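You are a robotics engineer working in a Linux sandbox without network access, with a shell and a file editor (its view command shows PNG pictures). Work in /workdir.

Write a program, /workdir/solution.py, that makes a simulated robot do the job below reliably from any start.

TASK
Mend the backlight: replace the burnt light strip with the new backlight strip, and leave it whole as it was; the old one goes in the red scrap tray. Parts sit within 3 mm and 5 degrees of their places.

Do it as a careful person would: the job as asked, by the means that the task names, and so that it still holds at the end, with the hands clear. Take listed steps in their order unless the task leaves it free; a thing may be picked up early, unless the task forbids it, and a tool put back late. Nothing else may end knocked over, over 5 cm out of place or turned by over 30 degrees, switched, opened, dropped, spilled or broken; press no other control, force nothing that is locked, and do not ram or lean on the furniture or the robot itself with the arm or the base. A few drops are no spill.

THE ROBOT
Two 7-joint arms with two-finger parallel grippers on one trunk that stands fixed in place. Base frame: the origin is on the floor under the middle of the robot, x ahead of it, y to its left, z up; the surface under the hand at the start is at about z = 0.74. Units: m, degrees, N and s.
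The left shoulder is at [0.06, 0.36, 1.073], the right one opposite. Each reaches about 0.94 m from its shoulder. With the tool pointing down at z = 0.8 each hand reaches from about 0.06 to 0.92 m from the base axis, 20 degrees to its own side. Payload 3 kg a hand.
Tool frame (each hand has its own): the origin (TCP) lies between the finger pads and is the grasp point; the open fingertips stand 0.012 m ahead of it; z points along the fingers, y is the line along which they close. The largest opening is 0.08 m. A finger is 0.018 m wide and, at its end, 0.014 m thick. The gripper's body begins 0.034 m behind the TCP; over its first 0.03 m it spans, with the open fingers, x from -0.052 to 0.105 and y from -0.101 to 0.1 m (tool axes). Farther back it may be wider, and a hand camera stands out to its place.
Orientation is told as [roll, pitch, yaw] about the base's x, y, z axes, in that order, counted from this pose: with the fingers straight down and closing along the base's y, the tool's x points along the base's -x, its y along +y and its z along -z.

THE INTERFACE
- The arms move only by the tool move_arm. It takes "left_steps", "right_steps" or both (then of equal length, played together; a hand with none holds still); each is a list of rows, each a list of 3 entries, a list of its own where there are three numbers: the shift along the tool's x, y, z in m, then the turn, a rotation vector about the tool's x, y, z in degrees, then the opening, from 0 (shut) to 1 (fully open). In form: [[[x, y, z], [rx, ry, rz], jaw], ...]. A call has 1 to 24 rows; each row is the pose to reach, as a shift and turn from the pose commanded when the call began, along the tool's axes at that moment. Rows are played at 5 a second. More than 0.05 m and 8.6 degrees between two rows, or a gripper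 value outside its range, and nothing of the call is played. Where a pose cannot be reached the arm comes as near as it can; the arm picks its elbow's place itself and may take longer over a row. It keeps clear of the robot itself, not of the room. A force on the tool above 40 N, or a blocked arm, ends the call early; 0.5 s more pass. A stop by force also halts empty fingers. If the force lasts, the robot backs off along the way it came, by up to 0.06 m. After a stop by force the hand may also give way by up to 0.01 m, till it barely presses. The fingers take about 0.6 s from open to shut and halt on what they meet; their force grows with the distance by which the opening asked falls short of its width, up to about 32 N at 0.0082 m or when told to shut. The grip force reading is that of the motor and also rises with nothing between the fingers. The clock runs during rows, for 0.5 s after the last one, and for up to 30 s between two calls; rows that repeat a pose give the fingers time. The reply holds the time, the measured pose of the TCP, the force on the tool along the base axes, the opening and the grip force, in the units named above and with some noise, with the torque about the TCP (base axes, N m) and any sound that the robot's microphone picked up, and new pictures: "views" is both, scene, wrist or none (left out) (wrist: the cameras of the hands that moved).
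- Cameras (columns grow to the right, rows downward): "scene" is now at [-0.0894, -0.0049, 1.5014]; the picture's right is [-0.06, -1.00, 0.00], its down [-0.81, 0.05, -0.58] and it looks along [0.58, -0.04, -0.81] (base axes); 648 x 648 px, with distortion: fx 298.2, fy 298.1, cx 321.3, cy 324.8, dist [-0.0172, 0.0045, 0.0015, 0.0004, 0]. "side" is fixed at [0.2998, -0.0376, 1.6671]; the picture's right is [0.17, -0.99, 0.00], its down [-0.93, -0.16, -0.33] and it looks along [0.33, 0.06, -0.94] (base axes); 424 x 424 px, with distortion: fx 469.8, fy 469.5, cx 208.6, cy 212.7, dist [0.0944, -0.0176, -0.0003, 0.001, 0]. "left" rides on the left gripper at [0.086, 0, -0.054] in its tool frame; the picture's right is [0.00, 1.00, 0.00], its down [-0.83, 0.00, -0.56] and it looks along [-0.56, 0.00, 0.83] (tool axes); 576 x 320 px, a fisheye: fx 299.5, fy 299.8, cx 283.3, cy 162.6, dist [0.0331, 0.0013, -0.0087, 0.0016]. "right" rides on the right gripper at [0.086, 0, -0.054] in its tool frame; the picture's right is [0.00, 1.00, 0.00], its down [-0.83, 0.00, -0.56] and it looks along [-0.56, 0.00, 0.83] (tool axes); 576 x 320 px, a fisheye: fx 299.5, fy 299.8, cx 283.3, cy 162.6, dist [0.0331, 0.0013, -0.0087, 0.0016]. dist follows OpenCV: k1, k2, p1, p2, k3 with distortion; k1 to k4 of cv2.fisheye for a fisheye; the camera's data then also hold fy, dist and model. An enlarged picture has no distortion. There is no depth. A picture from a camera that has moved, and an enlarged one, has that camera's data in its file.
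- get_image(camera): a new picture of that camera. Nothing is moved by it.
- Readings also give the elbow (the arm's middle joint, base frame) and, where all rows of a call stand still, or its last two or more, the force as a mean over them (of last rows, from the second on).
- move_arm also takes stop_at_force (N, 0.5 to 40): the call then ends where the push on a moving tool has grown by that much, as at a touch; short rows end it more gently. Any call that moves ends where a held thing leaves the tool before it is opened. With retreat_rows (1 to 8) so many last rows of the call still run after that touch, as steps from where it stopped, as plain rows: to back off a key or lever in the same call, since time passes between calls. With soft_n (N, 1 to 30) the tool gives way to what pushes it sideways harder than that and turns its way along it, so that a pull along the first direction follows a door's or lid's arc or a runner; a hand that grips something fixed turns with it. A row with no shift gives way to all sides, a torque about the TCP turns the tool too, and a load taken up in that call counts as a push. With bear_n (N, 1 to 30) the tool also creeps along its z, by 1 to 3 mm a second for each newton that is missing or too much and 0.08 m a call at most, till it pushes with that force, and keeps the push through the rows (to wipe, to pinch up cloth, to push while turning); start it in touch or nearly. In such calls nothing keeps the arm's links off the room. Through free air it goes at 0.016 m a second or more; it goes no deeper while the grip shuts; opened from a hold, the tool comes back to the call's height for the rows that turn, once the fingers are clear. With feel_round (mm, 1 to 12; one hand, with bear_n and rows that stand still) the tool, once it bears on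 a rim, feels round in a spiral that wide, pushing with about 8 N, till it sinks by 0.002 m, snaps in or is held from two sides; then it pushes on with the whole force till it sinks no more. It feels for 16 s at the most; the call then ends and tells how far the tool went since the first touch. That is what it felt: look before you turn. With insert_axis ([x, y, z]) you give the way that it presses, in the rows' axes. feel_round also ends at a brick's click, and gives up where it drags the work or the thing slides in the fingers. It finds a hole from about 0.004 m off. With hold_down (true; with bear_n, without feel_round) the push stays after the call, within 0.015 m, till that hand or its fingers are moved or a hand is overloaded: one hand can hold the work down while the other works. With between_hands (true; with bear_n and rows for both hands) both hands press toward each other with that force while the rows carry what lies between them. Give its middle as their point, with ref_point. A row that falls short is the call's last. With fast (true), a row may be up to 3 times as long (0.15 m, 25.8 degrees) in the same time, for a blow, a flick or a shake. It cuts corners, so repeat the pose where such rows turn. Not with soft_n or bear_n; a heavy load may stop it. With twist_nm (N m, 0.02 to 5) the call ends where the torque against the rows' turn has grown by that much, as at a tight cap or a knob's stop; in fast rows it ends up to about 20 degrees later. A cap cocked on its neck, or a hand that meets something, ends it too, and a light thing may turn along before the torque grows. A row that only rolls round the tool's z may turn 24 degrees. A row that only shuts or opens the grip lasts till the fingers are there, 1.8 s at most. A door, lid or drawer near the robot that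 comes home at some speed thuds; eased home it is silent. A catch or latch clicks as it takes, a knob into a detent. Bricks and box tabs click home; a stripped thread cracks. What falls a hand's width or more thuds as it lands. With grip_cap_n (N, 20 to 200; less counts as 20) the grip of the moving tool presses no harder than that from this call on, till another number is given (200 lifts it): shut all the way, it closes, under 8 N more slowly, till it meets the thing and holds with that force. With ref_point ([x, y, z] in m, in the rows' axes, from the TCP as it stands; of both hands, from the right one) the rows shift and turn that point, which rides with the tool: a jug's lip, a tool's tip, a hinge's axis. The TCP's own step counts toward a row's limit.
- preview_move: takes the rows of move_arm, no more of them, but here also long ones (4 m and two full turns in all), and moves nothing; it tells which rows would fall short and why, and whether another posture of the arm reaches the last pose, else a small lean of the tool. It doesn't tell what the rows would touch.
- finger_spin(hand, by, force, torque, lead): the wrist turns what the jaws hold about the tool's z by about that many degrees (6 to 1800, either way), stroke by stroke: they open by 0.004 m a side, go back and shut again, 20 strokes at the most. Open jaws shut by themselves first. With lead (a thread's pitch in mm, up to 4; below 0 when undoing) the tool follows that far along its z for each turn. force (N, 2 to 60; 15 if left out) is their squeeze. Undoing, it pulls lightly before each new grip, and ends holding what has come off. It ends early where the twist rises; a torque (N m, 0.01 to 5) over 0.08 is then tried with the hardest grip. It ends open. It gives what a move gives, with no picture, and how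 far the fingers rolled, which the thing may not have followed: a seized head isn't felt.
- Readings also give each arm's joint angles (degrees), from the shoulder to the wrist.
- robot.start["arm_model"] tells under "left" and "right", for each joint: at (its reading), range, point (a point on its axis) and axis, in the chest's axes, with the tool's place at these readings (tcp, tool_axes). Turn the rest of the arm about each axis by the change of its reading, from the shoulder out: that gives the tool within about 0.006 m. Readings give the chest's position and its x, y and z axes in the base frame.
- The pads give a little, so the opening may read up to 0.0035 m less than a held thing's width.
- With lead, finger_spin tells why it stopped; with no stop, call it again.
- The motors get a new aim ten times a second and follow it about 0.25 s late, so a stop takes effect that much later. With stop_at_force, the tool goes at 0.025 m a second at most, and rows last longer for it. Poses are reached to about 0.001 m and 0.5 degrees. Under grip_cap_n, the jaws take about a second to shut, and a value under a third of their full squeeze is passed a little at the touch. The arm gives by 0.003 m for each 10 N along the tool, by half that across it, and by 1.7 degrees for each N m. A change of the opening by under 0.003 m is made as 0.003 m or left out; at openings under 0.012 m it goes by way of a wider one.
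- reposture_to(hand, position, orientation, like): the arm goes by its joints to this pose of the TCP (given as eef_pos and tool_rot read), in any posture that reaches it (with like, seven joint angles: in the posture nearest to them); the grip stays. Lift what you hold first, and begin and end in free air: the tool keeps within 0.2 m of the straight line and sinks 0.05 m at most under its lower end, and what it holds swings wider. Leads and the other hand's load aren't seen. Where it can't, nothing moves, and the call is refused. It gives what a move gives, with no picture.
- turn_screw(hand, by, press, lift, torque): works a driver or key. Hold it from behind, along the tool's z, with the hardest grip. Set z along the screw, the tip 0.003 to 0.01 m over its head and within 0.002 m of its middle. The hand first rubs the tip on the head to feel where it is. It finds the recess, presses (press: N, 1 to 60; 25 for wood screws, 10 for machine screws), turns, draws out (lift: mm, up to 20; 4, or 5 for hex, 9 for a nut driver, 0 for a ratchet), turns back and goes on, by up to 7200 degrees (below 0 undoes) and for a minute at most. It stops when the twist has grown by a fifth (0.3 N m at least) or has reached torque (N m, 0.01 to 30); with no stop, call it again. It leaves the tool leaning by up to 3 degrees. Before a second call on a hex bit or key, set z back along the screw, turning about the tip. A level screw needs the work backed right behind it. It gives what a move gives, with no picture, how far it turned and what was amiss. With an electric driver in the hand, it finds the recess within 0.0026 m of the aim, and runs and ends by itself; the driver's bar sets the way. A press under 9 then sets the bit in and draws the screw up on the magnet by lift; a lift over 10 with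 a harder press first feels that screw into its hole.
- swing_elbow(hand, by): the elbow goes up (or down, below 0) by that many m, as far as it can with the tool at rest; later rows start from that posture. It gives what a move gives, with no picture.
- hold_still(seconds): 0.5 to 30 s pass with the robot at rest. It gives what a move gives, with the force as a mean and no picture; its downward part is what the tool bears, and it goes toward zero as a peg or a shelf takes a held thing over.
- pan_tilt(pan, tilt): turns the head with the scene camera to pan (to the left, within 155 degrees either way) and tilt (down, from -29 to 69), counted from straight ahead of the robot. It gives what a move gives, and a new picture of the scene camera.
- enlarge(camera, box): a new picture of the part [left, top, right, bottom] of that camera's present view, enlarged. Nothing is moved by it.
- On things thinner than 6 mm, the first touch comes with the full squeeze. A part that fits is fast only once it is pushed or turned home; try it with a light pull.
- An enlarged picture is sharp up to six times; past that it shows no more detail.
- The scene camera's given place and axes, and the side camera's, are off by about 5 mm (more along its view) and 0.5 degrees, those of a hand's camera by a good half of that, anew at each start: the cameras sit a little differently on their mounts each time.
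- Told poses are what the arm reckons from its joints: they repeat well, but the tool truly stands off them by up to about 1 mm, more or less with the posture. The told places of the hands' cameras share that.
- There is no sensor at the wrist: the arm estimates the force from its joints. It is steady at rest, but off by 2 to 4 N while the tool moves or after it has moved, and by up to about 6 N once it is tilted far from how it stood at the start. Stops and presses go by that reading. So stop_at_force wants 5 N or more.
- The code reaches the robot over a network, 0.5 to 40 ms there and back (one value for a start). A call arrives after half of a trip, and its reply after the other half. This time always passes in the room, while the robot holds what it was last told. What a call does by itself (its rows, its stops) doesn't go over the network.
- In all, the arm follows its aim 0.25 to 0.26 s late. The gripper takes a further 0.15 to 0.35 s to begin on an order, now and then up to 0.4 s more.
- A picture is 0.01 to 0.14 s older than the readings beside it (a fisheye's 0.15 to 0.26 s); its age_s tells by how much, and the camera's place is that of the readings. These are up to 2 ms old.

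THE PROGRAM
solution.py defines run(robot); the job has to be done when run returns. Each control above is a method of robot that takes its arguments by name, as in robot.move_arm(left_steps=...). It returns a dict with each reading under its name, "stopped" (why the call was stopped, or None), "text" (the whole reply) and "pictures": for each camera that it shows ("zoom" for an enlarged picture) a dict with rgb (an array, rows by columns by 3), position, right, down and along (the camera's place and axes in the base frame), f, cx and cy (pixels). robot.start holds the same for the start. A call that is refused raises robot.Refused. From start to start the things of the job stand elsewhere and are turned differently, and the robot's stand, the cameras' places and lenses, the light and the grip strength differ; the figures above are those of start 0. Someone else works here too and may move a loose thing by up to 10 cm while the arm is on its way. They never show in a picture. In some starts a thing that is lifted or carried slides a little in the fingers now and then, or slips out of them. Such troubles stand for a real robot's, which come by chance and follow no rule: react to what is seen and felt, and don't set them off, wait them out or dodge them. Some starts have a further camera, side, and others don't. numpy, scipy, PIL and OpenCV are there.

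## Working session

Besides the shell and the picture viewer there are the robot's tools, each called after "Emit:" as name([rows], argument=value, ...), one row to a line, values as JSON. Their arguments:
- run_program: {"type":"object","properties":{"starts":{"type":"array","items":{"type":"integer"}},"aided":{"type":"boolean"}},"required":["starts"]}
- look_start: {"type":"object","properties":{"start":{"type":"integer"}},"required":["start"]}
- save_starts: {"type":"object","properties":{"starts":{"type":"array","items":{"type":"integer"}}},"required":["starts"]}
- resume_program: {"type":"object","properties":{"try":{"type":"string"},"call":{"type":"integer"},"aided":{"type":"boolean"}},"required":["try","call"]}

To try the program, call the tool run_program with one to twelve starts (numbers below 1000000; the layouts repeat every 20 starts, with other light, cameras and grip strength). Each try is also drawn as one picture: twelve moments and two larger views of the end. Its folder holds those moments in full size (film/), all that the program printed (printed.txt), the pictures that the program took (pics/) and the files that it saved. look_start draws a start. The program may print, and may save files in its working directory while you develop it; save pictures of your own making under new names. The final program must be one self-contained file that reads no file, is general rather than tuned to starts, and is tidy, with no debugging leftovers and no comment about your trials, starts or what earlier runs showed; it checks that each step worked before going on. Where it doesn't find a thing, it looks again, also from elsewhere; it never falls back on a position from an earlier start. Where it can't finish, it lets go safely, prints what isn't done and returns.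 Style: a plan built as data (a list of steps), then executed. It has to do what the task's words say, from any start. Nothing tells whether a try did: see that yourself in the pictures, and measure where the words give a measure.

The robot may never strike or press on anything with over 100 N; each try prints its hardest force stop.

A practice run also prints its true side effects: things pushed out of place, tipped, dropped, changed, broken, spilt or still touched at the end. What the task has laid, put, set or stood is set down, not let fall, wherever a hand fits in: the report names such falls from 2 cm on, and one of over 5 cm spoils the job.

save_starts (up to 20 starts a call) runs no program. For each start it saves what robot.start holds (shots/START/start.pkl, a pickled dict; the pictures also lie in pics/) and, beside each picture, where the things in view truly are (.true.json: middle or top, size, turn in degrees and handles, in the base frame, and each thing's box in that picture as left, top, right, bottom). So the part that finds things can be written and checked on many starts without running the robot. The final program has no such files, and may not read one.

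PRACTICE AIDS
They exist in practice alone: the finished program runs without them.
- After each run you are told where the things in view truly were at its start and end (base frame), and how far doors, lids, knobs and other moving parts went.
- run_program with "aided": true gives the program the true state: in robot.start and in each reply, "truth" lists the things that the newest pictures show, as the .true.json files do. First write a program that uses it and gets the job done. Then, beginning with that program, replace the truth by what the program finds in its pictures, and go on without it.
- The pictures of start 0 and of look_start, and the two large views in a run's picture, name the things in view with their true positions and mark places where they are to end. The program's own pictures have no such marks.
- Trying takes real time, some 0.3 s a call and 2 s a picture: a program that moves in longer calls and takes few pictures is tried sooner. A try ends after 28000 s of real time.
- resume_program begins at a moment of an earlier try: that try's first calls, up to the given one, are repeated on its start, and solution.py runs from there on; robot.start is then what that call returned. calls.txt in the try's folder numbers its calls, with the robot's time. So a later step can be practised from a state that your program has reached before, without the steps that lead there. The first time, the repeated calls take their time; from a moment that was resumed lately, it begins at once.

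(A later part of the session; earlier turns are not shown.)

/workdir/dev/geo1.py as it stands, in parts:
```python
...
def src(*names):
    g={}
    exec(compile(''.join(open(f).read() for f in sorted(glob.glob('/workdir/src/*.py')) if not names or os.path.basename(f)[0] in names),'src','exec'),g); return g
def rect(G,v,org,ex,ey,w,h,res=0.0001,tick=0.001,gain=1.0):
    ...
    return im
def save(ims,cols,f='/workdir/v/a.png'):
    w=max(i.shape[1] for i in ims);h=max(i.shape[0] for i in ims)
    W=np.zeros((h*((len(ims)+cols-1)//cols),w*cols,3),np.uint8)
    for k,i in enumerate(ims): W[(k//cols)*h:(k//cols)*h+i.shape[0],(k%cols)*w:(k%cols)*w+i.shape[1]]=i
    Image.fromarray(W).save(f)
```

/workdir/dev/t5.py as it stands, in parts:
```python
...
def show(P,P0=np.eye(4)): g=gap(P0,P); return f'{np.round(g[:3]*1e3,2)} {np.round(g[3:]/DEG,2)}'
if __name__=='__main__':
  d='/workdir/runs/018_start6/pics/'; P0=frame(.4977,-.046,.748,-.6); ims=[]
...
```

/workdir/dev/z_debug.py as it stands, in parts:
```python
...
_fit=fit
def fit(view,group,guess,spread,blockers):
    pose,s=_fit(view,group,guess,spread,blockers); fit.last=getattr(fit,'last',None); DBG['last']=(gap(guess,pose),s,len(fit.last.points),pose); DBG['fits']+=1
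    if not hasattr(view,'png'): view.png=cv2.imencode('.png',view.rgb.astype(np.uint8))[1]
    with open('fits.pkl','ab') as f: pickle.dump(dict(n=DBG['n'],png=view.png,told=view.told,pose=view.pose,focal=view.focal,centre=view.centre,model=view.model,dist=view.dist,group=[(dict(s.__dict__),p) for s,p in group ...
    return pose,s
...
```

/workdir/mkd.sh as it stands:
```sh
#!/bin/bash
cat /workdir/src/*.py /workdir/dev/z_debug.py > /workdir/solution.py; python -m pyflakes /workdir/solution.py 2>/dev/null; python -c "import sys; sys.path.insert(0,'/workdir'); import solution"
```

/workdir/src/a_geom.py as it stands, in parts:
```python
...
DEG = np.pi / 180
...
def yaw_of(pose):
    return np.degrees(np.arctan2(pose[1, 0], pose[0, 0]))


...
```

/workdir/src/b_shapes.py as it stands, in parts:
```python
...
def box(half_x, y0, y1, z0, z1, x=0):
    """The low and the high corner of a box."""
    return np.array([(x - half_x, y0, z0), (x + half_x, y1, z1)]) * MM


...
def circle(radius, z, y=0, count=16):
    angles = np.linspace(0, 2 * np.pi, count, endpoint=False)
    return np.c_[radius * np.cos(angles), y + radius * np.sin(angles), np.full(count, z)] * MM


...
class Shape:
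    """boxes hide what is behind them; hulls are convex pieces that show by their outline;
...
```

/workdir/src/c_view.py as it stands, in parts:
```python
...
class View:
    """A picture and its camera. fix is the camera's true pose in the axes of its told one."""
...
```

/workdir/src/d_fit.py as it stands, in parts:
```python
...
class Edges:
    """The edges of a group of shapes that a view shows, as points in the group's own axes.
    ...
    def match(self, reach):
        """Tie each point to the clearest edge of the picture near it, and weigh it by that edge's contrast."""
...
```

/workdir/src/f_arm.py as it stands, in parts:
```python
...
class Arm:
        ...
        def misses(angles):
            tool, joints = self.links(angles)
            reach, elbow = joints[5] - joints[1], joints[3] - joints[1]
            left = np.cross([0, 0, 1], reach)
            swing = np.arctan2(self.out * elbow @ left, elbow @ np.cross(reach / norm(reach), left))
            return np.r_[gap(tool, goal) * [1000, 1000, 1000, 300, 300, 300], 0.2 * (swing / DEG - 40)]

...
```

Emit:
run_program(starts=[6], aided=true)

```text
start 6: the program ran to its end; ended at 657 s after 573 calls; force stops 2, the hardest at 40 N; side effects: backlight rim1 is still touched; picture: runs/020_start6/film.png
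truly, at the start (base frame, m): new backlight strip middle [0.467, 0.185, 0.763], turned 0.0 degrees; framed diffuser middle [0.497, -0.04, 0.782], turned -90.0 degrees; long rim bar middle [0.406, -0.04, 0.786], turned -90.0 degrees; long rim bar middle [0.588, -0.04, 0.786], turned -90.0 degrees; short rim bar middle [0.497, 0.111, 0.786], turned -90.0 degrees; short rim bar middle [0.497, -0.191, 0.786], turned -90.0 degrees; backlight scrap top [0.467, 0.295, 0.752], turned -90.0 degrees; red scrap tray middle [0.467, 0.295, 0.759], turned -90.0 degrees; leaflet middle [0.791, -0.083, 0.873], turned -86.0 degrees; backlight pan middle [0.497, -0.04, 0.768], turned -90.0 degrees; repair board middle [0.467, -0.07, 0.749], turned -90.0 degrees; yellow cloth middle [0.67, 0.534, 0.76], its own corners [[0.577, 0.604, 0.741], [0.612, 0.502, 0.741], [0.732, 0.439, 0.741], [0.663, 0.62, 0.758]], 22% lying open
truly, at the end (base frame, m): backlight strip middle [0.446, -0.038, 0.762], turned -88.0 degrees; backlight strip middle [0.556, -0.036, 0.762], turned -89.0 degrees; new backlight strip middle [0.501, -0.037, 0.762], turned -89.0 degrees; framed diffuser middle [0.5, -0.037, 0.782], turned -89.0 degrees; blue support pin middle [0.444, 0.04, 0.767], turned -89.0 degrees; blue support pin middle [0.499, 0.041, 0.767], turned -88.0 degrees; blue support pin middle [0.501, -0.063, 0.767], turned -88.0 degrees; blue support pin middle [0.554, 0.042, 0.767], turned -89.0 degrees; long rim bar middle [0.362, -0.181, 0.754], turned -90.0 degrees; long rim bar middle [0.319, -0.068, 0.754], turned -90.0 degrees; short rim bar middle [0.362, 0.049, 0.754], turned 180.0 degrees; short rim bar middle [0.372, -0.429, 0.754], turned 0.0 degrees; burnt light strip middle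 [0.467, 0.294, 0.757], turned 0.0 degrees; backlight scrap top [0.467, 0.296, 0.752], turned -90.0 degrees; repair board middle [0.467, -0.07, 0.749], turned -90.0 degrees; red scrap tray middle [0.467, 0.296, 0.759], turned -90.0 degrees
Not finished: stopped in row 7 (right hand): the force on the tool passed its limit at 40 N (the readings are from after the stop); the commanded pose is now the measured one
```

```bash
cd /workdir && cat runs/020_start6/log.txt | cut -c1-200
```

```text
== find_pan  #0 t=0.0
  SEARCH pan [0.497, -0.04, 0.768] -90.0 0 [0.748, 0.789] None
== g left #3 t=3.7
  pan l #21 f4 [0.3 -0.1 -0.0 | 0.01 0.01 -0.04] s=0.93/184 T(-1,-1,0 yaw -0 tilt 0)
  fix [1.6 0.8 2.3 | -0.16 0.01 -0.11] pan [ 0.4976 -0.039   0.7478]
== g right #21 t=35.7
  pan r #39 f9 [0.4 0.2 -0.0 | -0.01 -0.00 -0.03] s=0.94/180 T(-1,-1,-0 yaw 0 tilt 0)
  fix [1.1 -0.1 -4.1 | -0.09 0.23 0.06] pan [ 0.4978 -0.0392  0.7481]
== set_aside right rim bar #39 t=64.6
  pan r #42 f10 [0.0 0.0 0.1 | -0.01 -0.00 0.00] s=0.91/180 T(-1,-1,-0 yaw 0 tilt 0)
  #56 t=88.4 heard: pop
  PULL right rim bar max 13 last [(9, 24, np.float64(-0.1)), (13, 24, np.float64(-0.3))] n 4
  held #63 f11 [-0.3 -1.2 0.5 | -0.47 -0.02 -0.25] s=0.92/25 T(1,-1,-1 yaw -90 tilt 0) w=11.6
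  held #66 f12 [0.4 0.4 0.3 | 0.24 0.01 0.13] s=0.92/24 T(-0,1,-2 yaw -90 tilt 1) w=11.6
  let go z=1.6
== set_aside left rim bar #70 t=105.2
  pan l #76 f13 [-0.6 0.1 -0.4 | 0.01 0.01 0.12] s=0.94/189 T(-0,-1,0 yaw 0 tilt 0)
  #92 t=135.8 heard: pop
  PULL left rim bar max 12 last [(10, 24, np.float64(0.0)), (12, 26, np.float64(1.2))] n 5
  held #99 f14 [1.2 0.9 0.0 | 0.99 0.02 -0.09] s=0.94/31 T(0,-1,-1 yaw 90 tilt 0) w=11.6
  held #102 f15 [-0.9 1.0 0.8 | -0.44 -0.03 0.18] s=0.95/22 T(-0,-1,-3 yaw -90 tilt 1) w=11.6
  let go z=1.9
== set_aside near rim bar #106 t=151.9
  pan r #112 f16 [1.0 4.6 0.2 | -0.00 0.00 -0.39] s=0.96/138 T(-0,-5,0 yaw 0 tilt 0)
  #124 t=176.8 heard: pop
  PULL near rim bar max 5 last [(0, 24, np.float64(-0.2)), (5, 24, np.float64(-0.1))] n 2
  held #131 f17 [0.3 0.0 0.3 | -0.21 0.01 -0.12] s=0.83/24 T(-1,-5,-1 yaw 0 tilt 0) w=11.6
  held #134 f18 [-0.2 -3.2 0.5 | 0.14 -0.01 -0.19] s=0.92/25 T(0,-2,-2 yaw 0 tilt 1) w=11.6
  let go z=2.0
== set_aside far rim bar #138 t=192.3
  pan r #142 f19 [-0.6 -0.4 0.6 | -0.01 0.00 -0.03] s=0.98/102 T(0,-4,-1 yaw 0 tilt 0)
  #154 t=212.8 stopped in row 3 (left hand): the force on the tool passed its limit at 40 N (the readings are from after the stop); the commanded pose is now the measured one
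  PULL far rim bar max 1 last [(1, 26, np.float64(0.0))] n 1
  TROUBLE stopped in row 3 (left hand): the force on the tool passed its limit at 40 N (the readings are from after the stop); the commanded pose is now the measured one #154
  pan r #163 f20 [0.0 -0.4 0.0 | -0.00 0.00 -0.07] s=0.98/102 T(-1,-4,-1 yaw 1 tilt 0)
  #177 t=240.3 heard: pop
  PULL far rim bar max 8 last [(6, 25, np.float64(-0.1)), (8, 25, np.float64(0.0))] n 4
  held #184 f21 [0.1 -2.9 0.2 | -0.27 0.00 -0.17] s=1.00/24 T(0,-0,-1 yaw -0 tilt 0) w=11.6
  ## MOVED backlight pan [-10.   1.   0.] -89.0
  held #187 f22 [0.2 0.1 -0.4 | -1.22 0.01 -0.53] s=1.00/25 T(0,-1,-7 yaw -0 tilt 2) w=11.6
  let go z=2.8
== set_aside diffuser #191 t=257.0
  pan r #195 f23 [-6.6 -0.2 0.2 | -0.00 -0.00 1.37] s=0.66/68 T(-4,-4,-1 yaw 0 tilt 0)
  held #202 f24 [-0.5 0.0 0.0 | -0.00 -0.10 -0.43] s=0.33/18 T(0,-5,-4 yaw 0 tilt 1) w=3.6
  held #205 f25 [-0.5 -0.0 -0.5 | -0.27 0.67 -0.16] s=1.00/19 T(-0,-4,-3 yaw 0 tilt 1) w=3.6
  let go z=2.1
== find_burnt_strip  #209 t=278.7
  pan l #215 f26 [-0.3 -2.3 -0.3 | 0.03 0.01 0.35] s=1.00/166 T(0,-1,-1 yaw -0 tilt 0)
  ROW 0
== set_aside left support pin #215 t=284.6
  pan l #218 f27 [-0.3 0.2 0.0 | 0.02 0.01 -0.04] s=0.99/147 T(0,-1,-1 yaw -0 tilt 0)
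  #232 t=305.1 heard: pop
  PULL left support pin max 7 last [(7, 19, np.float64(0.6)), (6, 16, np.float64(2.2))] n 4
  held #239 f28 [0.2 0.8 0.1 | 0.13 -0.00 -0.00] s=0.64/14 T(-1,-2,-1 yaw -0 tilt 0) w=12.2
  held #242 f29 [0.1 0.0 0.1 | -0.04 -0.00 -0.00] s=0.64/14 T(-0,-1,-1 yaw 0 tilt 0) w=12.2
  let go z=0.9
== set_aside right support pin #246 t=321.7
  pan r #252 f30 [0.2 -0.5 0.5 | -0.01 -0.00 -0.15] s=0.93/116 
  #265 t=345.7 heard: pop
  PULL right support pin max 6 last [(6, 12, np.float64(1.6)), (6, 12, np.float64(3.9))] n 4
  held #272 f31 [-0.0 -1.0 0.3 | -0.71 -0.01 0.00] s=0.92/13 T(0,1,-2 yaw -0 tilt 1) w=11.9
  held #275 f32 [0.2 -0.4 -0.2 | 0.62 0.01 0.00] s=0.77/13 T(-1,1,-2 yaw 0 tilt 1) w=11.9
  let go z=1.6
== scrap burnt strip #279 t=362.4
  SEARCH tray [0.467, 0.295, 0.759] -90.0 0 [0.748, 0.77] None
  pan l #286 f33 [-0.3 0.5 -0.5 | 0.02 0.01 0.17] s=0.95/151 
  held #293 f34 [0.1 -0.6 -0.7 | 0.07 -0.14 -0.20] s=0.86/58 T(-1,-1,-1 yaw -0 tilt 1) w=15.8
  held #296 f35 [1.1 -1.1 -0.4 | 0.29 -0.28 -0.02] s=0.95/60 T(-1,-2,0 yaw -0 tilt 1) w=15.8
  let go z=6.5
  SEARCH new strip [0.467, 0.185, 0.763] 0.0 0 [0.758, 0.768] None
== put_in new strip #301 t=386.4
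  pan l #305 f36 [1.4 -0.3 0.4 | 0.01 0.00 -0.09] s=0.99/108 
  part #309 f37 [1.5 -0.2 0.2 | 0.06 0.00 0.05] s=0.97/118 T(-0,-2,-0 yaw -0 tilt 0) w=29.7
  held #315 f38 [1.3 0.2 0.3 | 0.15 0.01 -0.09] s=0.96/56 T(-0,-2,-0 yaw -0 tilt 0) w=15.8
  held #318 f39 [-0.9 0.8 0.3 | -0.23 0.18 0.09] s=0.81/54 T(-1,-1,-1 yaw -0 tilt 0) w=15.8
  pan l #318 f40 [-0.2 0.2 -0.3 | 0.01 -0.00 -0.02] s=0.95/97 
  above [-0.4 0.2 11.2 | -0.18 -0.10 -0.25] F=0
  touch [0.3 -0.1 -0.1 | -0.18 -0.10 -0.15] F=2
  home [0.3 -0.1 -0.1 | -0.18 -0.10 -0.15] F=2
  let go z=9.2
== put_in right support pin #324 t=413.5
  pan r #330 f41 [0.0 -0.8 0.5 | -0.01 0.00 -0.23] s=0.98/103 
  part #334 f42 [0.0 2.6 0.2 | -0.00 -0.00 0.00] s=0.70/20 T(-1,-1,-0 yaw 0 tilt 0) w=28.1
  held #340 f43 [-0.1 0.9 0.1 | -0.34 -0.00 0.00] s=0.57/14 T(-0,-2,-0 yaw 0 tilt 0) w=12.2
  held #343 f44 [0.1 -0.2 0.1 | -0.56 0.01 -0.00] s=0.67/15 T(0,-2,-0 yaw 0 tilt 0) w=12.2
  pan r #343 f45 [-0.1 -0.2 0.0 | -0.01 0.00 -0.10] s=0.91/78 
  above [0.3 -0.3 10.2 | -0.20 -0.09 -0.21] F=-1
  touch [0.1 -0.3 5.3 | -0.20 -0.09 -0.11] F=-2
  held #349 f46 [-0.0 -0.6 0.2 | -0.70 -0.00 0.00] s=0.64/14 T(-1,-1,-0 yaw 0 tilt 1) w=12.2
  held #352 f47 [-0.0 -0.1 0.2 | -0.46 -0.00 0.00] s=0.64/14 T(-1,-1,-1 yaw 0 tilt 2) w=12.2
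  pan r #352 f48 [-0.1 0.1 0.2 | -0.00 0.00 -0.01] s=0.87/77 
  above [0.5 -0.4 10.2 | 0.14 0.10 0.30] F=-1
  touch [0.6 0.5 5.6 | 0.14 0.10 0.30] F=-2
  held #358 f49 [0.1 -1.0 0.4 | -0.47 0.00 0.00] s=0.86/14 T(0,-0,-2 yaw 1 tilt 4) w=12.2
  held #361 f50 [-0.1 -1.0 0.4 | -0.38 -0.01 0.00] s=1.00/14 T(0,1,-2 yaw 0 tilt 4) w=12.2
  pan r #361 f51 [0.4 -0.5 -0.3 | 0.00 0.00 0.04] s=0.92/75 
  above [-0.7 0.3 10.3 | -0.20 0.20 -0.03] F=0
  touch [-0.2 0.5 6.8 | -0.20 0.20 -0.03] F=1
  held #367 f52 [-0.1 -0.4 0.4 | -0.34 -0.01 0.00] s=1.00/14 T(-1,1,-2 yaw 0 tilt 4) w=12.2
  held #370 f53 [0.1 -0.3 0.3 | -0.27 0.02 0.00] s=1.00/14 T(-1,1,-2 yaw 0 tilt 4) w=12.2
  pan r #370 f54 [0.1 0.3 0.2 | -0.00 0.00 -0.01] s=0.92/73 
  above [0.3 0.6 10.5 | 0.18 -0.29 -0.05] F=-2
  touch [0.4 0.5 7.9 | 0.18 -0.29 -0.05] F=-2
  held #376 f55 [-0.1 -0.6 0.1 | -0.14 0.00 -0.00] s=1.00/14 T(0,2,-2 yaw 0 tilt 3) w=12.2
  held #379 f56 [0.1 -0.1 0.1 | -0.27 0.01 -0.00] s=1.00/15 T(-1,2,-2 yaw 0 tilt 3) w=12.2
  pan r #379 f57 [0.1 1.0 -0.3 | 0.00 0.00 0.01] s=0.97/73 
  above [-0.3 0.0 9.7 | 0.16 -0.28 -0.06] F=-1
  touch [-0.0 -0.3 7.6 | 0.16 -0.28 -0.06] F=0
  held #385 f58 [-0.3 -0.0 0.0 | 0.10 -0.01 0.00] s=1.00/14 T(-0,1,-3 yaw 0 tilt 3) w=12.2
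  held #388 f59 [0.4 -0.3 0.1 | -0.19 0.03 0.00] s=1.00/15 T(-0,2,-3 yaw 0 tilt 3) w=12.2
  pan r #388 f60 [0.1 -0.2 0.3 | -0.00 0.00 0.01] s=0.93/72 
  above [-0.3 0.3 9.2 | -0.33 0.14 -0.04] F=-1
  touch [-0.1 -0.0 7.4 | -0.33 0.04 -0.05] F=-1
  held #394 f61 [0.1 0.3 0.2 | -0.29 0.01 -0.00] s=1.00/16 T(-0,2,-3 yaw 0 tilt 2) w=12.2
  held #397 f62 [-0.1 -0.1 0.1 | -0.22 0.00 -0.00] s=1.00/15 T(-0,2,-3 yaw 0 tilt 3) w=12.2
  pan r #397 f63 [-0.1 0.2 -0.1 | -0.00 0.00 -0.01] s=0.97/72 
  above [-0.3 -0.0 9.7 | 0.16 0.15 0.07] F=-0
  touch [-0.1 -0.1 7.8 | 0.16 0.15 0.07] F=-0
  held #403 f64 [-0.1 -0.4 -0.0 | -0.14 -0.01 -0.00] s=1.00/15 T(-0,2,-3 yaw 0 tilt 3) w=12.2
  held #406 f65 [-0.1 0.1 0.1 | -0.29 -0.00 -0.00] s=1.00/15 T(-0,2,-3 yaw 0 tilt 3) w=12.2
  pan r #406 f66 [-0.1 -0.1 0.2 | -0.00 0.00 0.01] s=0.92/72 
  above [0.3 0.0 10.0 | -0.17 -0.26 0.03] F=-1
  #409 t=493.1 heard: snap | stopped in row 6 (right hand): the force on the tool changed by as much as was asked; the commanded pose now lies on the row's line, as far along as the tool got
  touch [-0.1 -0.3 2.2 | -0.27 -0.26 0.03] F=-7
  home [-0.1 -0.3 2.2 | -0.27 -0.26 0.03] F=-7
  let go z=14.4
== put_in left support pin #412 t=496.9
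  pan l #418 f67 [0.4 0.9 -0.5 | 0.01 0.00 0.33] s=0.99/108 
  part #422 f68 [-0.0 -1.5 0.2 | 0.00 -0.00 -0.00] s=0.95/20 T(-0,0,-0 yaw 0 tilt 0) w=29.7
  held #428 f69 [0.1 -0.8 0.3 | 0.07 0.01 -0.00] s=0.86/14 T(-0,-0,1 yaw 0 tilt 0) w=12.2
  held #431 f70 [0.1 -0.1 0.5 | 0.74 0.00 0.00] s=0.57/14 T(-0,-0,0 yaw 0 tilt 0) w=12.2
  pan l #431 f71 [0.2 -0.2 -0.1 | 0.01 0.00 -0.01] s=0.94/113 
  above [-0.5 0.1 9.6 | 0.11 0.31 -0.07] F=2
  touch [-0.5 0.0 2.9 | 0.11 0.31 -0.07] F=-0
  #439 t=525.7 heard: snap
  home [-0.3 -0.4 -0.1 | 0.11 0.21 -0.07] F=11
  let go z=11.5
== put_in diffuser #442 t=528.8
  pan r #448 f72 [-0.4 0.1 0.5 | -0.01 -0.00 -0.12] s=0.99/110 
  part #452 f73 [-0.0 -4.1 -0.2 | -0.01 0.02 -0.05] s=1.00/64 T(0,-1,0 yaw 0 tilt 0) w=24.1
  held #458 f74 [-0.2 -0.0 -0.4 | -0.16 0.52 -0.17] s=1.00/18 T(0,-1,-2 yaw 0 tilt 1) w=3.6
  held #461 f75 [-0.1 -0.0 -0.2 | -0.09 0.33 0.06] s=0.67/18 T(-0,-1,-2 yaw 0 tilt 0) w=3.6
  pan r #461 f76 [-0.1 0.0 0.0 | -0.00 -0.00 -0.12] s=1.00/10 
  above [0.3 -0.0 16.3 | -0.14 -0.05 0.16] F=-4
  touch [0.2 0.9 -0.3 | -0.24 -0.15 0.16] F=-2
  home [0.2 0.9 -0.3 | -0.24 -0.15 0.16] F=-2
  let go z=27.5
== put_in far rim bar #467 t=557.9
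  pan r #471 f77 [0.3 3.3 0.1 | -0.00 -0.00 0.02] s=0.99/68 
  part #475 f78 [0.7 -3.2 -0.2 | 0.01 0.00 -0.15] s=0.92/64 T(-1,2,0 yaw 0 tilt 0) w=27.7
  held #481 f79 [-0.4 2.4 0.4 | -0.90 -0.02 0.05] s=1.00/23 T(-1,0,-0 yaw 0 tilt 0) w=11.6
  held #484 f80 [-0.2 0.3 -0.0 | -0.12 -0.01 0.09] s=1.00/24 T(-1,0,-1 yaw 0 tilt 1) w=11.6
  pan r #484 f81 [-0.2 -0.0 0.1 | 0.00 0.00 0.01] s=1.00/20 
  above [-0.7 0.5 12.0 | 0.18 0.18 0.28] F=-1
  touch [-0.6 0.6 -0.1 | -0.22 -0.02 0.37] F=0
  held #500 f82 [0.5 -0.1 -0.2 | -0.11 0.02 -0.18] s=1.00/23 T(-0,0,-1 yaw 0 tilt 0) w=11.6
  held #503 f83 [0.1 -1.6 1.2 | -1.13 0.00 -0.03] s=0.92/24 T(-1,2,-2 yaw 0 tilt 0) w=11.6
  pan r #503 f84 [0.4 0.0 0.0 | 0.00 0.00 0.03] s=1.00/21 
  above [-0.0 1.1 11.9 | -0.16 0.10 0.14] F=-1
  touch [0.4 -0.0 2.4 | -0.16 -0.00 0.03] F=-1
  held #518 f85 [0.1 1.6 -1.2 | 0.48 0.00 -0.15] s=0.91/22 T(-0,-0,-3 yaw 0 tilt 0) w=11.6
  held #521 f86 [0.2 0.1 -0.2 | -0.27 0.00 -0.05] s=0.95/22 T(-1,-1,-2 yaw 0 tilt 0) w=11.6
  pan r #521 f87 [0.3 0.6 0.0 | 0.00 -0.00 -0.01] s=1.00/21 
  above [0.4 -0.2 11.8 | -0.14 -0.09 -0.16] F=-2
  touch [0.0 -0.4 0.8 | 0.26 0.11 -0.15] F=-3
  held #536 f88 [-0.1 0.0 -0.5 | 0.04 -0.00 0.09] s=0.95/22 T(-1,-0,-2 yaw 0 tilt 0) w=11.6
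  held #539 f89 [-0.1 -1.5 0.2 | -1.10 -0.01 0.09] s=0.88/24 T(-1,1,-2 yaw 0 tilt 0) w=11.6
  pan r #539 f90 [0.1 0.9 0.0 | 0.00 -0.00 0.05] s=0.96/25 
  above [0.3 -0.1 12.4 | 0.20 0.00 0.08] F=-2
  touch [0.3 -0.4 2.4 | 0.10 0.00 0.08] F=-1
  held #555 f91 [0.0 1.3 -1.1 | 0.34 0.00 -0.19] s=0.95/22 T(0,-1,-3 yaw 0 tilt 1) w=11.6
  held #558 f92 [0.0 -0.9 -0.7 | -1.95 -0.01 0.04] s=0.85/26 T(-1,0,-19 yaw 0 tilt 5) w=11.6
  pan r #558 f93 [-0.6 -0.0 0.0 | 0.00 0.00 -0.14] s=0.96/23 
  above [-0.9 0.4 12.4 | -0.02 0.10 -0.12] F=0
  touch [-0.9 0.3 11.1 | -0.02 0.10 -0.22] F=1
  held #564 f94 [0.1 -0.1 -0.7 | -0.55 -0.01 0.20] s=0.88/26 T(-1,1,-14 yaw -0 tilt 3) w=11.6
  held #567 f95 [-0.2 0.1 -1.1 | -0.43 -0.02 0.01] s=0.92/26 T(-1,0,-11 yaw 0 tilt 2) w=11.6
  pan r #567 f96 [-2.2 0.1 1.4 | -0.00 0.01 -0.08] s=0.43/23 
  TROUBLE the pan is not where it was #567
  held #571 f97 [0.1 -0.1 -0.7 | -0.09 0.00 -0.47] s=0.85/27 T(-0,1,-7 yaw -0 tilt 1) w=11.6
  #573 t=656.9 stopped in row 7 (right hand): the force on the tool passed its limit at 40 N (the readings are from after the stop); the commanded pose is now the measured one
END
```

View /workdir/runs/020_start6/film.png

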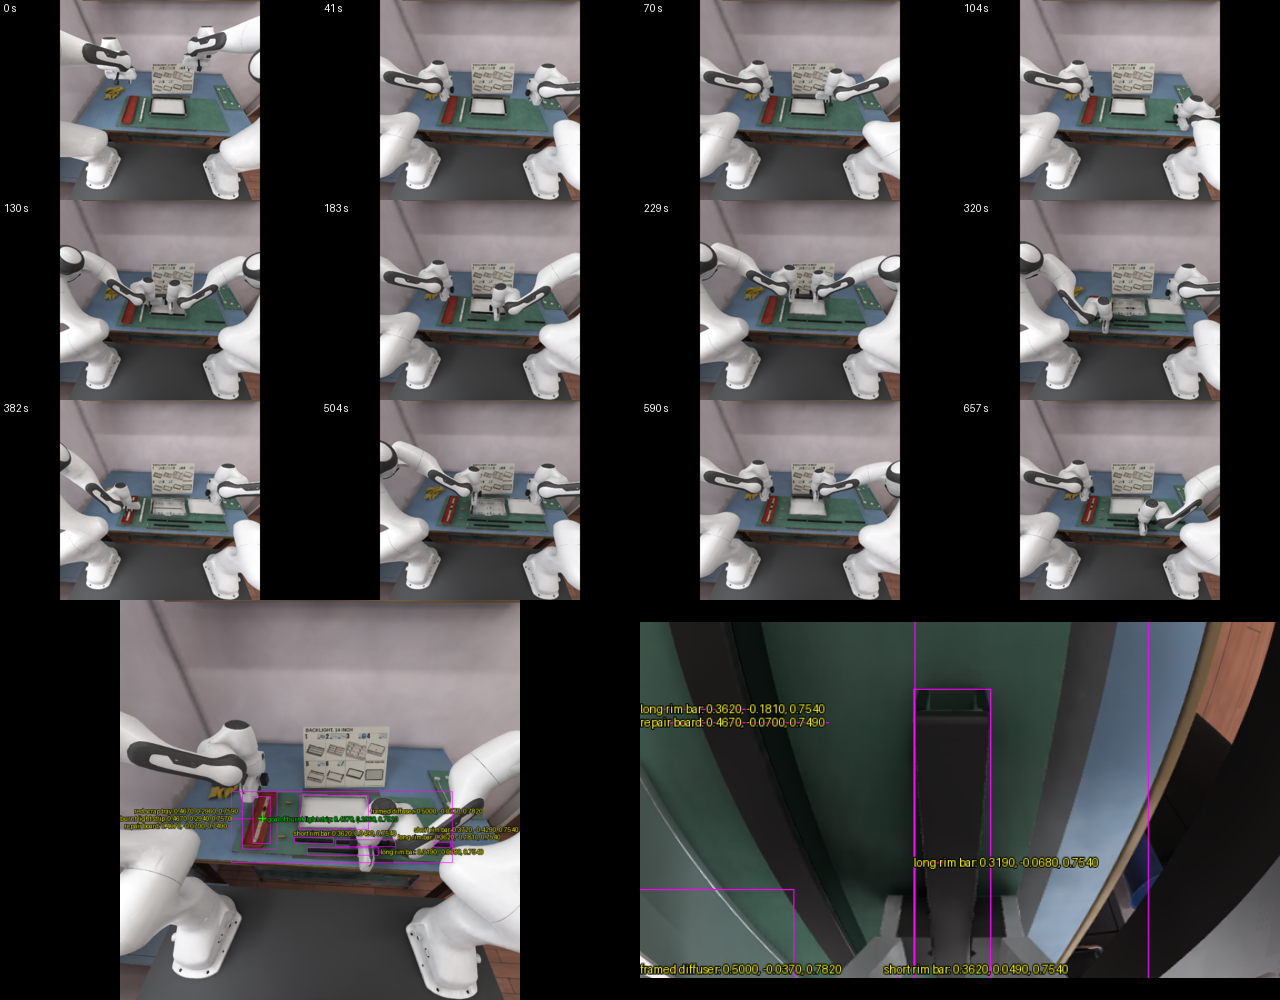

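```bash
cd /workdir && cat > tr.py <<'E'
import sys,re,glob
d=glob.glob(f'runs/{int(sys.argv[1]):03d}_*')[0]; a,b=int(sys.argv[2]),int(sys.argv[3]); side=sys.argv[4] if len(sys.argv)>4 else 'lr'
for l in open(d+'/trace.txt'):
    m=re.match(r"(\d+) ([\d.]+) (\w+) (\('l'.*?\)) (\('r'.*?\))(.*)",l)
    if not m or not a<=int(m[1])<=b: continue
    out=f'{m[1]} {m[2]} {m[3][:4]}'
    for g in (m[4],m[5]):
        s,p,r,f,w=eval(g)
        if s in side: out+=f" {s.upper()} {p[0]*1e3:.1f} {p[1]*1e3:.1f} {p[2]*1e3:.1f} [{r[0]} {r[1]} {r[2]}] F{f[0]:.0f},{f[1]:.0f},{f[2]:.0f} w{w*1e3:.1f}"
    t=m[6].strip(); t=t.replace('the force on the tool changed by as much as was asked','TOUCH').replace('; the commanded pose now lies on the row\'s line, as far along as the tool got','')
    print(out,t[:90])
E
python tr.py 20 146 157; echo; python tr.py 20 182 190 r; echo; python tr.py 20 484 498 r; python tr.py 20 568 573 r
```

```text
146 202.0 move L 478.5 280.7 917.9 [-0.1 0.0 -90.0] F0,-2,1 w0.0 R 588.7 -100.6 794.1 [-0.1 0.0 89.4] F-2,-0,0 w11.6 
147 204.2 repo L 528.6 89.5 871.0 [3.2 -2.5 -90.6] F0,0,2 w0.0 R 588.7 -100.6 794.1 [-0.1 0.0 89.4] F-2,0,-0 w11.6 
148 205.1 move L 528.9 29.5 820.2 [3.3 -2.3 -90.5] F-1,-1,2 w0.0 R 588.7 -100.6 794.1 [0.0 0.0 89.4] F-2,1,-1 w11.6 
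149 206.2 move L 528.6 29.9 800.9 [3.4 -2.4 -90.5] F-1,-0,0 w0.0 R 588.7 -100.5 794.1 [-0.1 0.0 89.5] F-3,-1,-1 w11.6 
150 208.2 move L 528.6 29.8 790.0 [3.3 -2.3 -90.6] F0,-3,3 w0.0 R 588.7 -100.6 794.1 [-0.1 0.0 89.5] F-2,-0,-1 w11.6 stopped in row 7 (left hand): TOUCH
151 209.7 move L 528.7 29.4 789.4 [3.4 -2.2 -90.6] F-3,2,19 w0.0 R 588.7 -100.6 794.1 [-0.1 0.0 89.4] F-1,-0,-1 w11.6 
152 210.8 move L 528.7 29.3 789.4 [3.4 -2.1 -90.6] F-3,3,21 w0.0 R 588.7 -100.7 794.1 [-0.1 0.0 89.4] F-1,-1,-1 w11.6 
153 211.9 move L 528.7 29.3 789.3 [3.4 -2.1 -90.6] F-4,4,26 w0.0 R 588.7 -100.7 794.1 [-0.1 0.0 89.4] F-1,-1,-1 w11.6 
154 212.8 move L 528.5 29.1 790.1 [3.3 -2.0 -90.6] F2,-1,2 w0.0 R 588.6 -100.8 794.1 [-0.1 0.0 89.4] F-1,0,-1 w11.6 stopped in row 3 (left hand): the force on the tool passed its limit at 40 N (the readings
155 213.9 move L 528.5 29.8 842.1 [3.4 -2.0 -90.6] F-0,-2,2 w0.0 R 588.6 -100.8 794.1 [-0.1 0.0 89.4] F-2,0,-1 w11.6 
156 215.1 move L 528.5 29.7 842.0 [3.4 -2.1 -90.6] F-0,-2,2 w0.0 R 588.6 -100.8 794.1 [-0.1 0.0 89.4] F-3,0,-1 w27.7 
157 216.0 move L 528.6 29.7 842.0 [3.4 -2.1 -90.6] F0,-2,2 w0.0 R 588.6 -101.2 832.8 [-0.1 0.0 89.4] F-1,1,-3 w27.7 

182 245.8 move R 588.3 -101.8 809.9 [0.1 0.1 89.4] F-1,-2,-2 w11.6 
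183 246.9 hold R 588.3 -101.7 809.7 [0.1 0.0 89.4] F-1,-2,-2 w11.6 
184 246.9 get_ R 588.3 -101.7 809.7 [0.1 0.0 89.4] F-1,-2,-2 w11.6 taken
185 250.4 move R 319.2 -131.6 809.8 [0.3 -0.4 89.9] F-0,-1,-2 w11.6 
186 251.5 hold R 319.3 -131.5 810.0 [0.2 -0.4 89.9] F-1,-1,-2 w11.6 
187 251.5 get_ R 319.3 -131.5 810.0 [0.2 -0.4 89.9] F-1,-1,-2 w11.6 taken
188 252.9 move R 319.7 -131.8 771.9 [-0.2 -1.4 90.5] F-1,-1,-2 w11.6 
189 254.8 move R 319.5 -131.9 762.3 [-0.2 -1.8 90.4] F-1,-2,-1 w11.6 stopped in row 7 (right hand): TOUCH
190 256.1 move R 319.5 -131.7 762.3 [0.3 -1.3 90.4] F-1,-1,-1 w27.7 

484 575.3 get_ R 571.1 -100.4 808.3 [0.1 -0.7 90.5] F0,-0,-3 w11.6 taken
485 576.3 move R 584.5 -99.4 808.4 [0.1 -0.7 90.6] F-2,-1,-2 w11.6 
486 577.2 move R 584.5 -100.2 804.6 [0.2 -1.2 91.0] F-2,-1,-1 w11.6 
487 579.4 move R 584.7 -100.0 793.0 [0.0 -0.8 91.1] F-2,1,0 w11.6 stopped in row 7 (right hand): TOUCH
488 580.3 move R 584.8 -100.3 792.7 [0.0 -0.5 91.1] F-2,1,2 w11.6 
489 581.2 move R 584.8 -100.4 792.4 [0.0 -0.2 91.0] F-2,2,5 w11.6 
490 582.1 move R 584.9 -100.3 792.3 [-0.1 -0.3 91.0] F-3,0,9 w11.6 
491 583.0 move R 585.0 -100.3 792.2 [-0.1 -0.3 91.0] F-4,-0,11 w11.6 
492 583.9 move R 585.0 -100.3 792.2 [-0.2 -0.3 91.0] F-4,-1,14 w11.6 
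493 584.8 move R 585.1 -100.3 792.2 [-0.2 -0.4 91.0] F-6,-2,18 w11.6 
494 585.7 move R 585.1 -100.2 792.2 [-0.3 -0.4 91.1] F-6,-3,21 w11.6 
495 586.6 move R 585.2 -100.1 792.1 [-0.3 -0.5 91.1] F-8,-4,26 w11.6 
496 587.5 move R 585.3 -100.1 792.1 [-0.4 -0.6 91.1] F-8,-5,28 w11.6 
497 588.4 move R 585.6 -100.0 791.9 [-0.5 -0.7 91.1] F-7,-5,32 w11.6 
498 589.8 move R 584.7 -100.1 808.2 [0.0 -0.8 91.0] F-1,1,-2 w11.6 
568 649.5 move R 570.6 -99.1 807.0 [0.0 -5.1 90.9] F-0,-0,-2 w11.6 
569 652.6 move R 319.8 -136.6 806.9 [0.1 -5.6 89.8] F1,1,0 w11.6 
570 653.7 hold R 319.7 -136.4 806.9 [0.1 -5.6 89.8] F1,1,0 w11.6 
571 653.7 get_ R 319.7 -136.4 806.9 [0.1 -5.6 89.8] F1,1,0 w11.6 taken
572 655.1 move R 319.6 -135.7 769.8 [-0.3 -6.1 90.3] F-1,0,-1 w11.6 
573 656.9 move R 319.7 -136.5 761.6 [0.0 -6.1 90.3] F-2,0,-2 w11.6 stopped in row 7 (right hand): the force on the tool passed its limit at 40 N (the reading
```

```bash
cd /workdir && cat dev/geo1.py dev/t5.py | head -60; cat > dev/fv.py <<'E'
"""fv.py run f1 f2 ... : overlay of logged fits"""
import sys,glob,pickle,numpy as np,cv2
sys.path.insert(0,'/workdir/dev')
G={}
exec(''.join(open(f).read() for f in sorted(glob.glob('/workdir/src/*.py'))),G); globals().update(G)
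def fits(run):
    out=[]
    with open(glob.glob(f'/workdir/runs/{int(run):03d}_*')[0]+'/fits.pkl','rb') as f:
        while True:
            try: out.append(pickle.load(f))
            except EOFError: return out
def view_of(d):
    v=View.__new__(View); v.rgb=cv2.imdecode(d['png'],1).astype(np.float32)
    for k in('told','pose','focal','centre','model','dist'): setattr(v,k,d[k])
    return v
def group_of(d): return [(Shape(**s),p) for s,p in d['group']]
def blockers_of(d): return [(Shape(**s),p) for s,p in d['blockers']]
def overlay(v,items,box=None,scale=2,gain=1.0):
    im=np.clip(255*(v.rgb/255)**(1/gain),0,255).astype(np.uint8)
    if box is None: box=(0,0,im.shape[1],im.shape[0])
    im=cv2.resize(im[box[1]:box[3],box[0]:box[2]],None,fx=scale,fy=scale,interpolation=cv2.INTER_CUBIC)
    for group,pose,bl in items:
        e=Edges(v,group,pose,bl); px=e.runs[:,4].copy(); e.match(1.5); ok=(e.weights>0.4)&(abs(e.misses(pose))<1)
        for p,o in zip(px,ok):
            q=((p-box[:2]+.5)*scale-.5)*16
            cv2.circle(im,(int(q[0]),int(q[1])),24,(0,255,0) if o else (255,0,0),-1,cv2.LINE_AA,4)
    return im
def sheet(ims,cols):
    h=max(i.shape[0] for i in ims); w=max(i.shape[1] for i in ims); rows=-(-len(ims)//cols)
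    S=np.zeros((rows*h,cols*w,3),np.uint8)
    for k,i in enumerate(ims): S[k//cols*h:k//cols*h+i.shape[0],k%cols*w:k%cols*w+i.shape[1]]=i
    cv2.imwrite('/workdir/v/a.png',S[...,::-1])
def sh(g): return '['+' '.join(f'{v:.1f}' for v in g[:3]*1e3)+' | '+' '.join(f'{v:.2f}' for v in g[3:]/DEG)+']'
if __name__=='__main__':
    F=fits(sys.argv[1]); ims=[]; box=None; scale=1.2; cols=2; gain=1
    for a in sys.argv[2:]:
        if '=' in a: exec(a); continue
        ds=[F[int(k)] for k in a.split('+')]
        im=overlay(view_of(ds[0]),[(group_of(d),d['result'],blockers_of(d)) for d in ds],box,scale,gain)
        cv2.putText(im,a,(4,16),0,.5,(255,255,0),1); ims.append(im)
    sheet(ims,cols)
E
python dev/fv.py 20 'box=(180,80,400,320)' scale=2.2 cols=3 42 43 44+45 47+48 50+51 65+66; python - <<'E'
import sys; sys.path.insert(0,'/workdir/dev')
from fv import *
F=fits(20)
for k in (26,27,30,33,36,40,41,45,48,51,54,57,60,63,66,67,71,72,77):
    p=F[k]['result']; T=[(t['name'][:12],t['centre'][:2]) for t in F[k]['truth'] if not t.get('old') and ('pan' in t['name'])]
    print(k,np.round(p[:3,3]*1e3,1),round(yaw_of(p),2),T)
E
```

```text
import sys,json,glob,os; sys.path.insert(0,'/workdir')
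import numpy as np, cv2
from PIL import Image
def loadpic(f):
    j=json.load(open(f.replace('.png','.json'))); j['rgb']=np.array(Image.open(f).convert('RGB')); return j
def src(*names):
    g={}
    exec(compile(''.join(open(f).read() for f in sorted(glob.glob('/workdir/src/*.py')) if not names or os.path.basename(f)[0] in names),'src','exec'),g); return g
def rect(G,v,org,ex,ey,w,h,res=0.0001,tick=0.001,gain=1.0):
    """plane picture: origin org, axes ex (right), ey (down)"""
    a=np.arange(int(w/res))*res; b=np.arange(int(h/res))*res
    P=np.array(org)+a[None,:,None]*np.array(ex)+b[:,None,None]*np.array(ey)
    uv=v.project(P); im=G['sample'](v.rgb,uv); im[~v.shows(uv)]=0
    im=np.clip(255*(np.clip(im,0,255)/255*gain)**0.8,0,255).astype(np.uint8).copy()
    for k in range(int(w/tick)+1):
        x=int(round(k*tick/res)); cv2.line(im,(x,0),(x,14 if k%5==0 else 6),(255,255,0))
        if k%5==0: cv2.putText(im,str(round(k*tick*1000)),(x+2,26),0,0.4,(255,255,0))
    for k in range(int(h/tick)+1):
        y=int(round(k*tick/res)); cv2.line(im,(0,y),(14 if k%5==0 else 6,y),(255,255,0))
        if k%5==0: cv2.putText(im,str(round(k*tick*1000)),(16,y+4),0,0.4,(255,255,0))
    return im
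def save(ims,cols,f='/workdir/v/a.png'):
    w=max(i.shape[1] for i in ims);h=max(i.shape[0] for i in ims)
    W=np.zeros((h*((len(ims)+cols-1)//cols),w*cols,3),np.uint8)
    for k,i in enumerate(ims): W[(k//cols)*h:(k//cols)*h+i.shape[0],(k%cols)*w:(k%cols)*w+i.shape[1]]=i
    Image.fromarray(W).save(f)
from geo1 import *
import time
G=src('a','b','c','d'); globals().update(G)
FIX={'left':nudge(np.array([.99,.31,1.78,-.34,.1,-.1])*np.r_[[MM]*3,[DEG]*3]),'right':nudge(np.array([1.43,-.48,-3.8,-.11,.18,-.05])*np.r_[[MM]*3,[DEG]*3])}
MOUNT=np.eye(4); MOUNT[:3,:3]=np.array([[0,1,0],[-.8272,0,-.5619],[-.5619,0,.8272]]).T; MOUNT[:3,3]=.086,0,-.054
def fing(w): return Shape([box(10,s*(w/2-1) if s>0 else -(w/2+17),s*(w/2+17) if s>0 else -(w/2-1),-12,13) for s in (1,-1)]+[box(12,w/2+3,w/2+45,-50,-8),box(12,-w/2-45,-w/2-3,-50,-8)])
def draw(e,P,k=1.4,im=None):
    if im is None: im=cv2.resize(e.view.rgb.astype(np.uint8),None,fx=k,fy=k)
    uv=e.view.project(apply(P,e.points)); m=e.misses(P)
    for p,n,ee,w in zip(uv,e.normals,m,e.weights):
        a=(p+.5)*k-.5; b=a-n*ee*10*k
        cv2.line(im,tuple(np.rint(a).astype(int)),tuple(np.rint(b).astype(int)),(255,0,0) if w>.7 else (255,255,0) if w>0.4 else (0,0,255)); cv2.circle(im,tuple(np.rint(a).astype(int)),1,(255,0,0) if w>.7 else (255,255,0) if w>0.4 else (0,0,255),-1)
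    return im
def show(P,P0=np.eye(4)): g=gap(P0,P); return f'{np.round(g[:3]*1e3,2)} {np.round(g[3:]/DEG,2)}'
if __name__=='__main__':
  d='/workdir/runs/018_start6/pics/'; P0=frame(.4977,-.046,.748,-.6); ims=[]
  caps=[(CAP,frame(x*MM,y*MM,.011)) for x in ROWS for y in PINS]
  for n in '102_right 105_right 108_right 112_right 115_right 119_right 125_right 155_right 159_right 162_right 169_left 172_left 175_left 179_left'.split():
    v=View(loadpic(d+n+'.png'),FIX[n[4:]]); bl=[(fing(29),v.pose@inv(MOUNT))]
    op=int(n[:3])>150; grp=[(PAN,np.eye(4))]+(caps if op else [])
    if not op: bl.append((DIFFUSER,P0@frame(z=.027)))
    for off in (np.eye(4),frame(.003,-.003,0,1)):
        t=time.time(); P,s=fit(v,grp,P0@off,spread_of(2.5,2.5,.6,.05,1),bl); print(n,show(P,P0),round(s,2),len(fit.last.points),round(time.time()-t,2))
    ims.append(draw(fit.last,P))
  save([ims[i] for i in (0,1,4,5,7,8,10,13)],2)
26 [490.8 -37.8 748.5] 1.17 [('backlight pa', [0.491, -0.039])]
27 [490.5 -37.6 748.5] 1.13 [('backlight pa', [0.491, -0.039])]
30 [490.7 -38.1 749. ] 0.98 []
33 [490.4 -37.6 748.5] 1.15 []
36 [491.8 -37.9 748.8] 1.07 []
40 [491.7 -37.7 748.5] 1.05 []
41 [491.7 -38.5 749. ] 0.81 []
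45 [491.6 -38.8 749. ] 0.71 []
48 [491.5 -38.7 749.3] 0.7 []
51 [491.9 -39.2 748.9] 0.74 []
54 [492.  -38.9 749.2] 0.74 []
57 [492.1 -37.9 748.8] 0.74 []
60 [492.2 -38.1 749.1] 0.75 []
63 [492. -38. 749.] 0.74 []
66 [492.  -38.1 749.2] 0.75 []
67 [492.3 -37.2 748.6] 1.08 []
71 [492.5 -37.4 748.6] 1.07 []
72 [492.1 -37.3 749. ] 0.95 []
77 [492.3 -34.  749.1] 0.85 []
```

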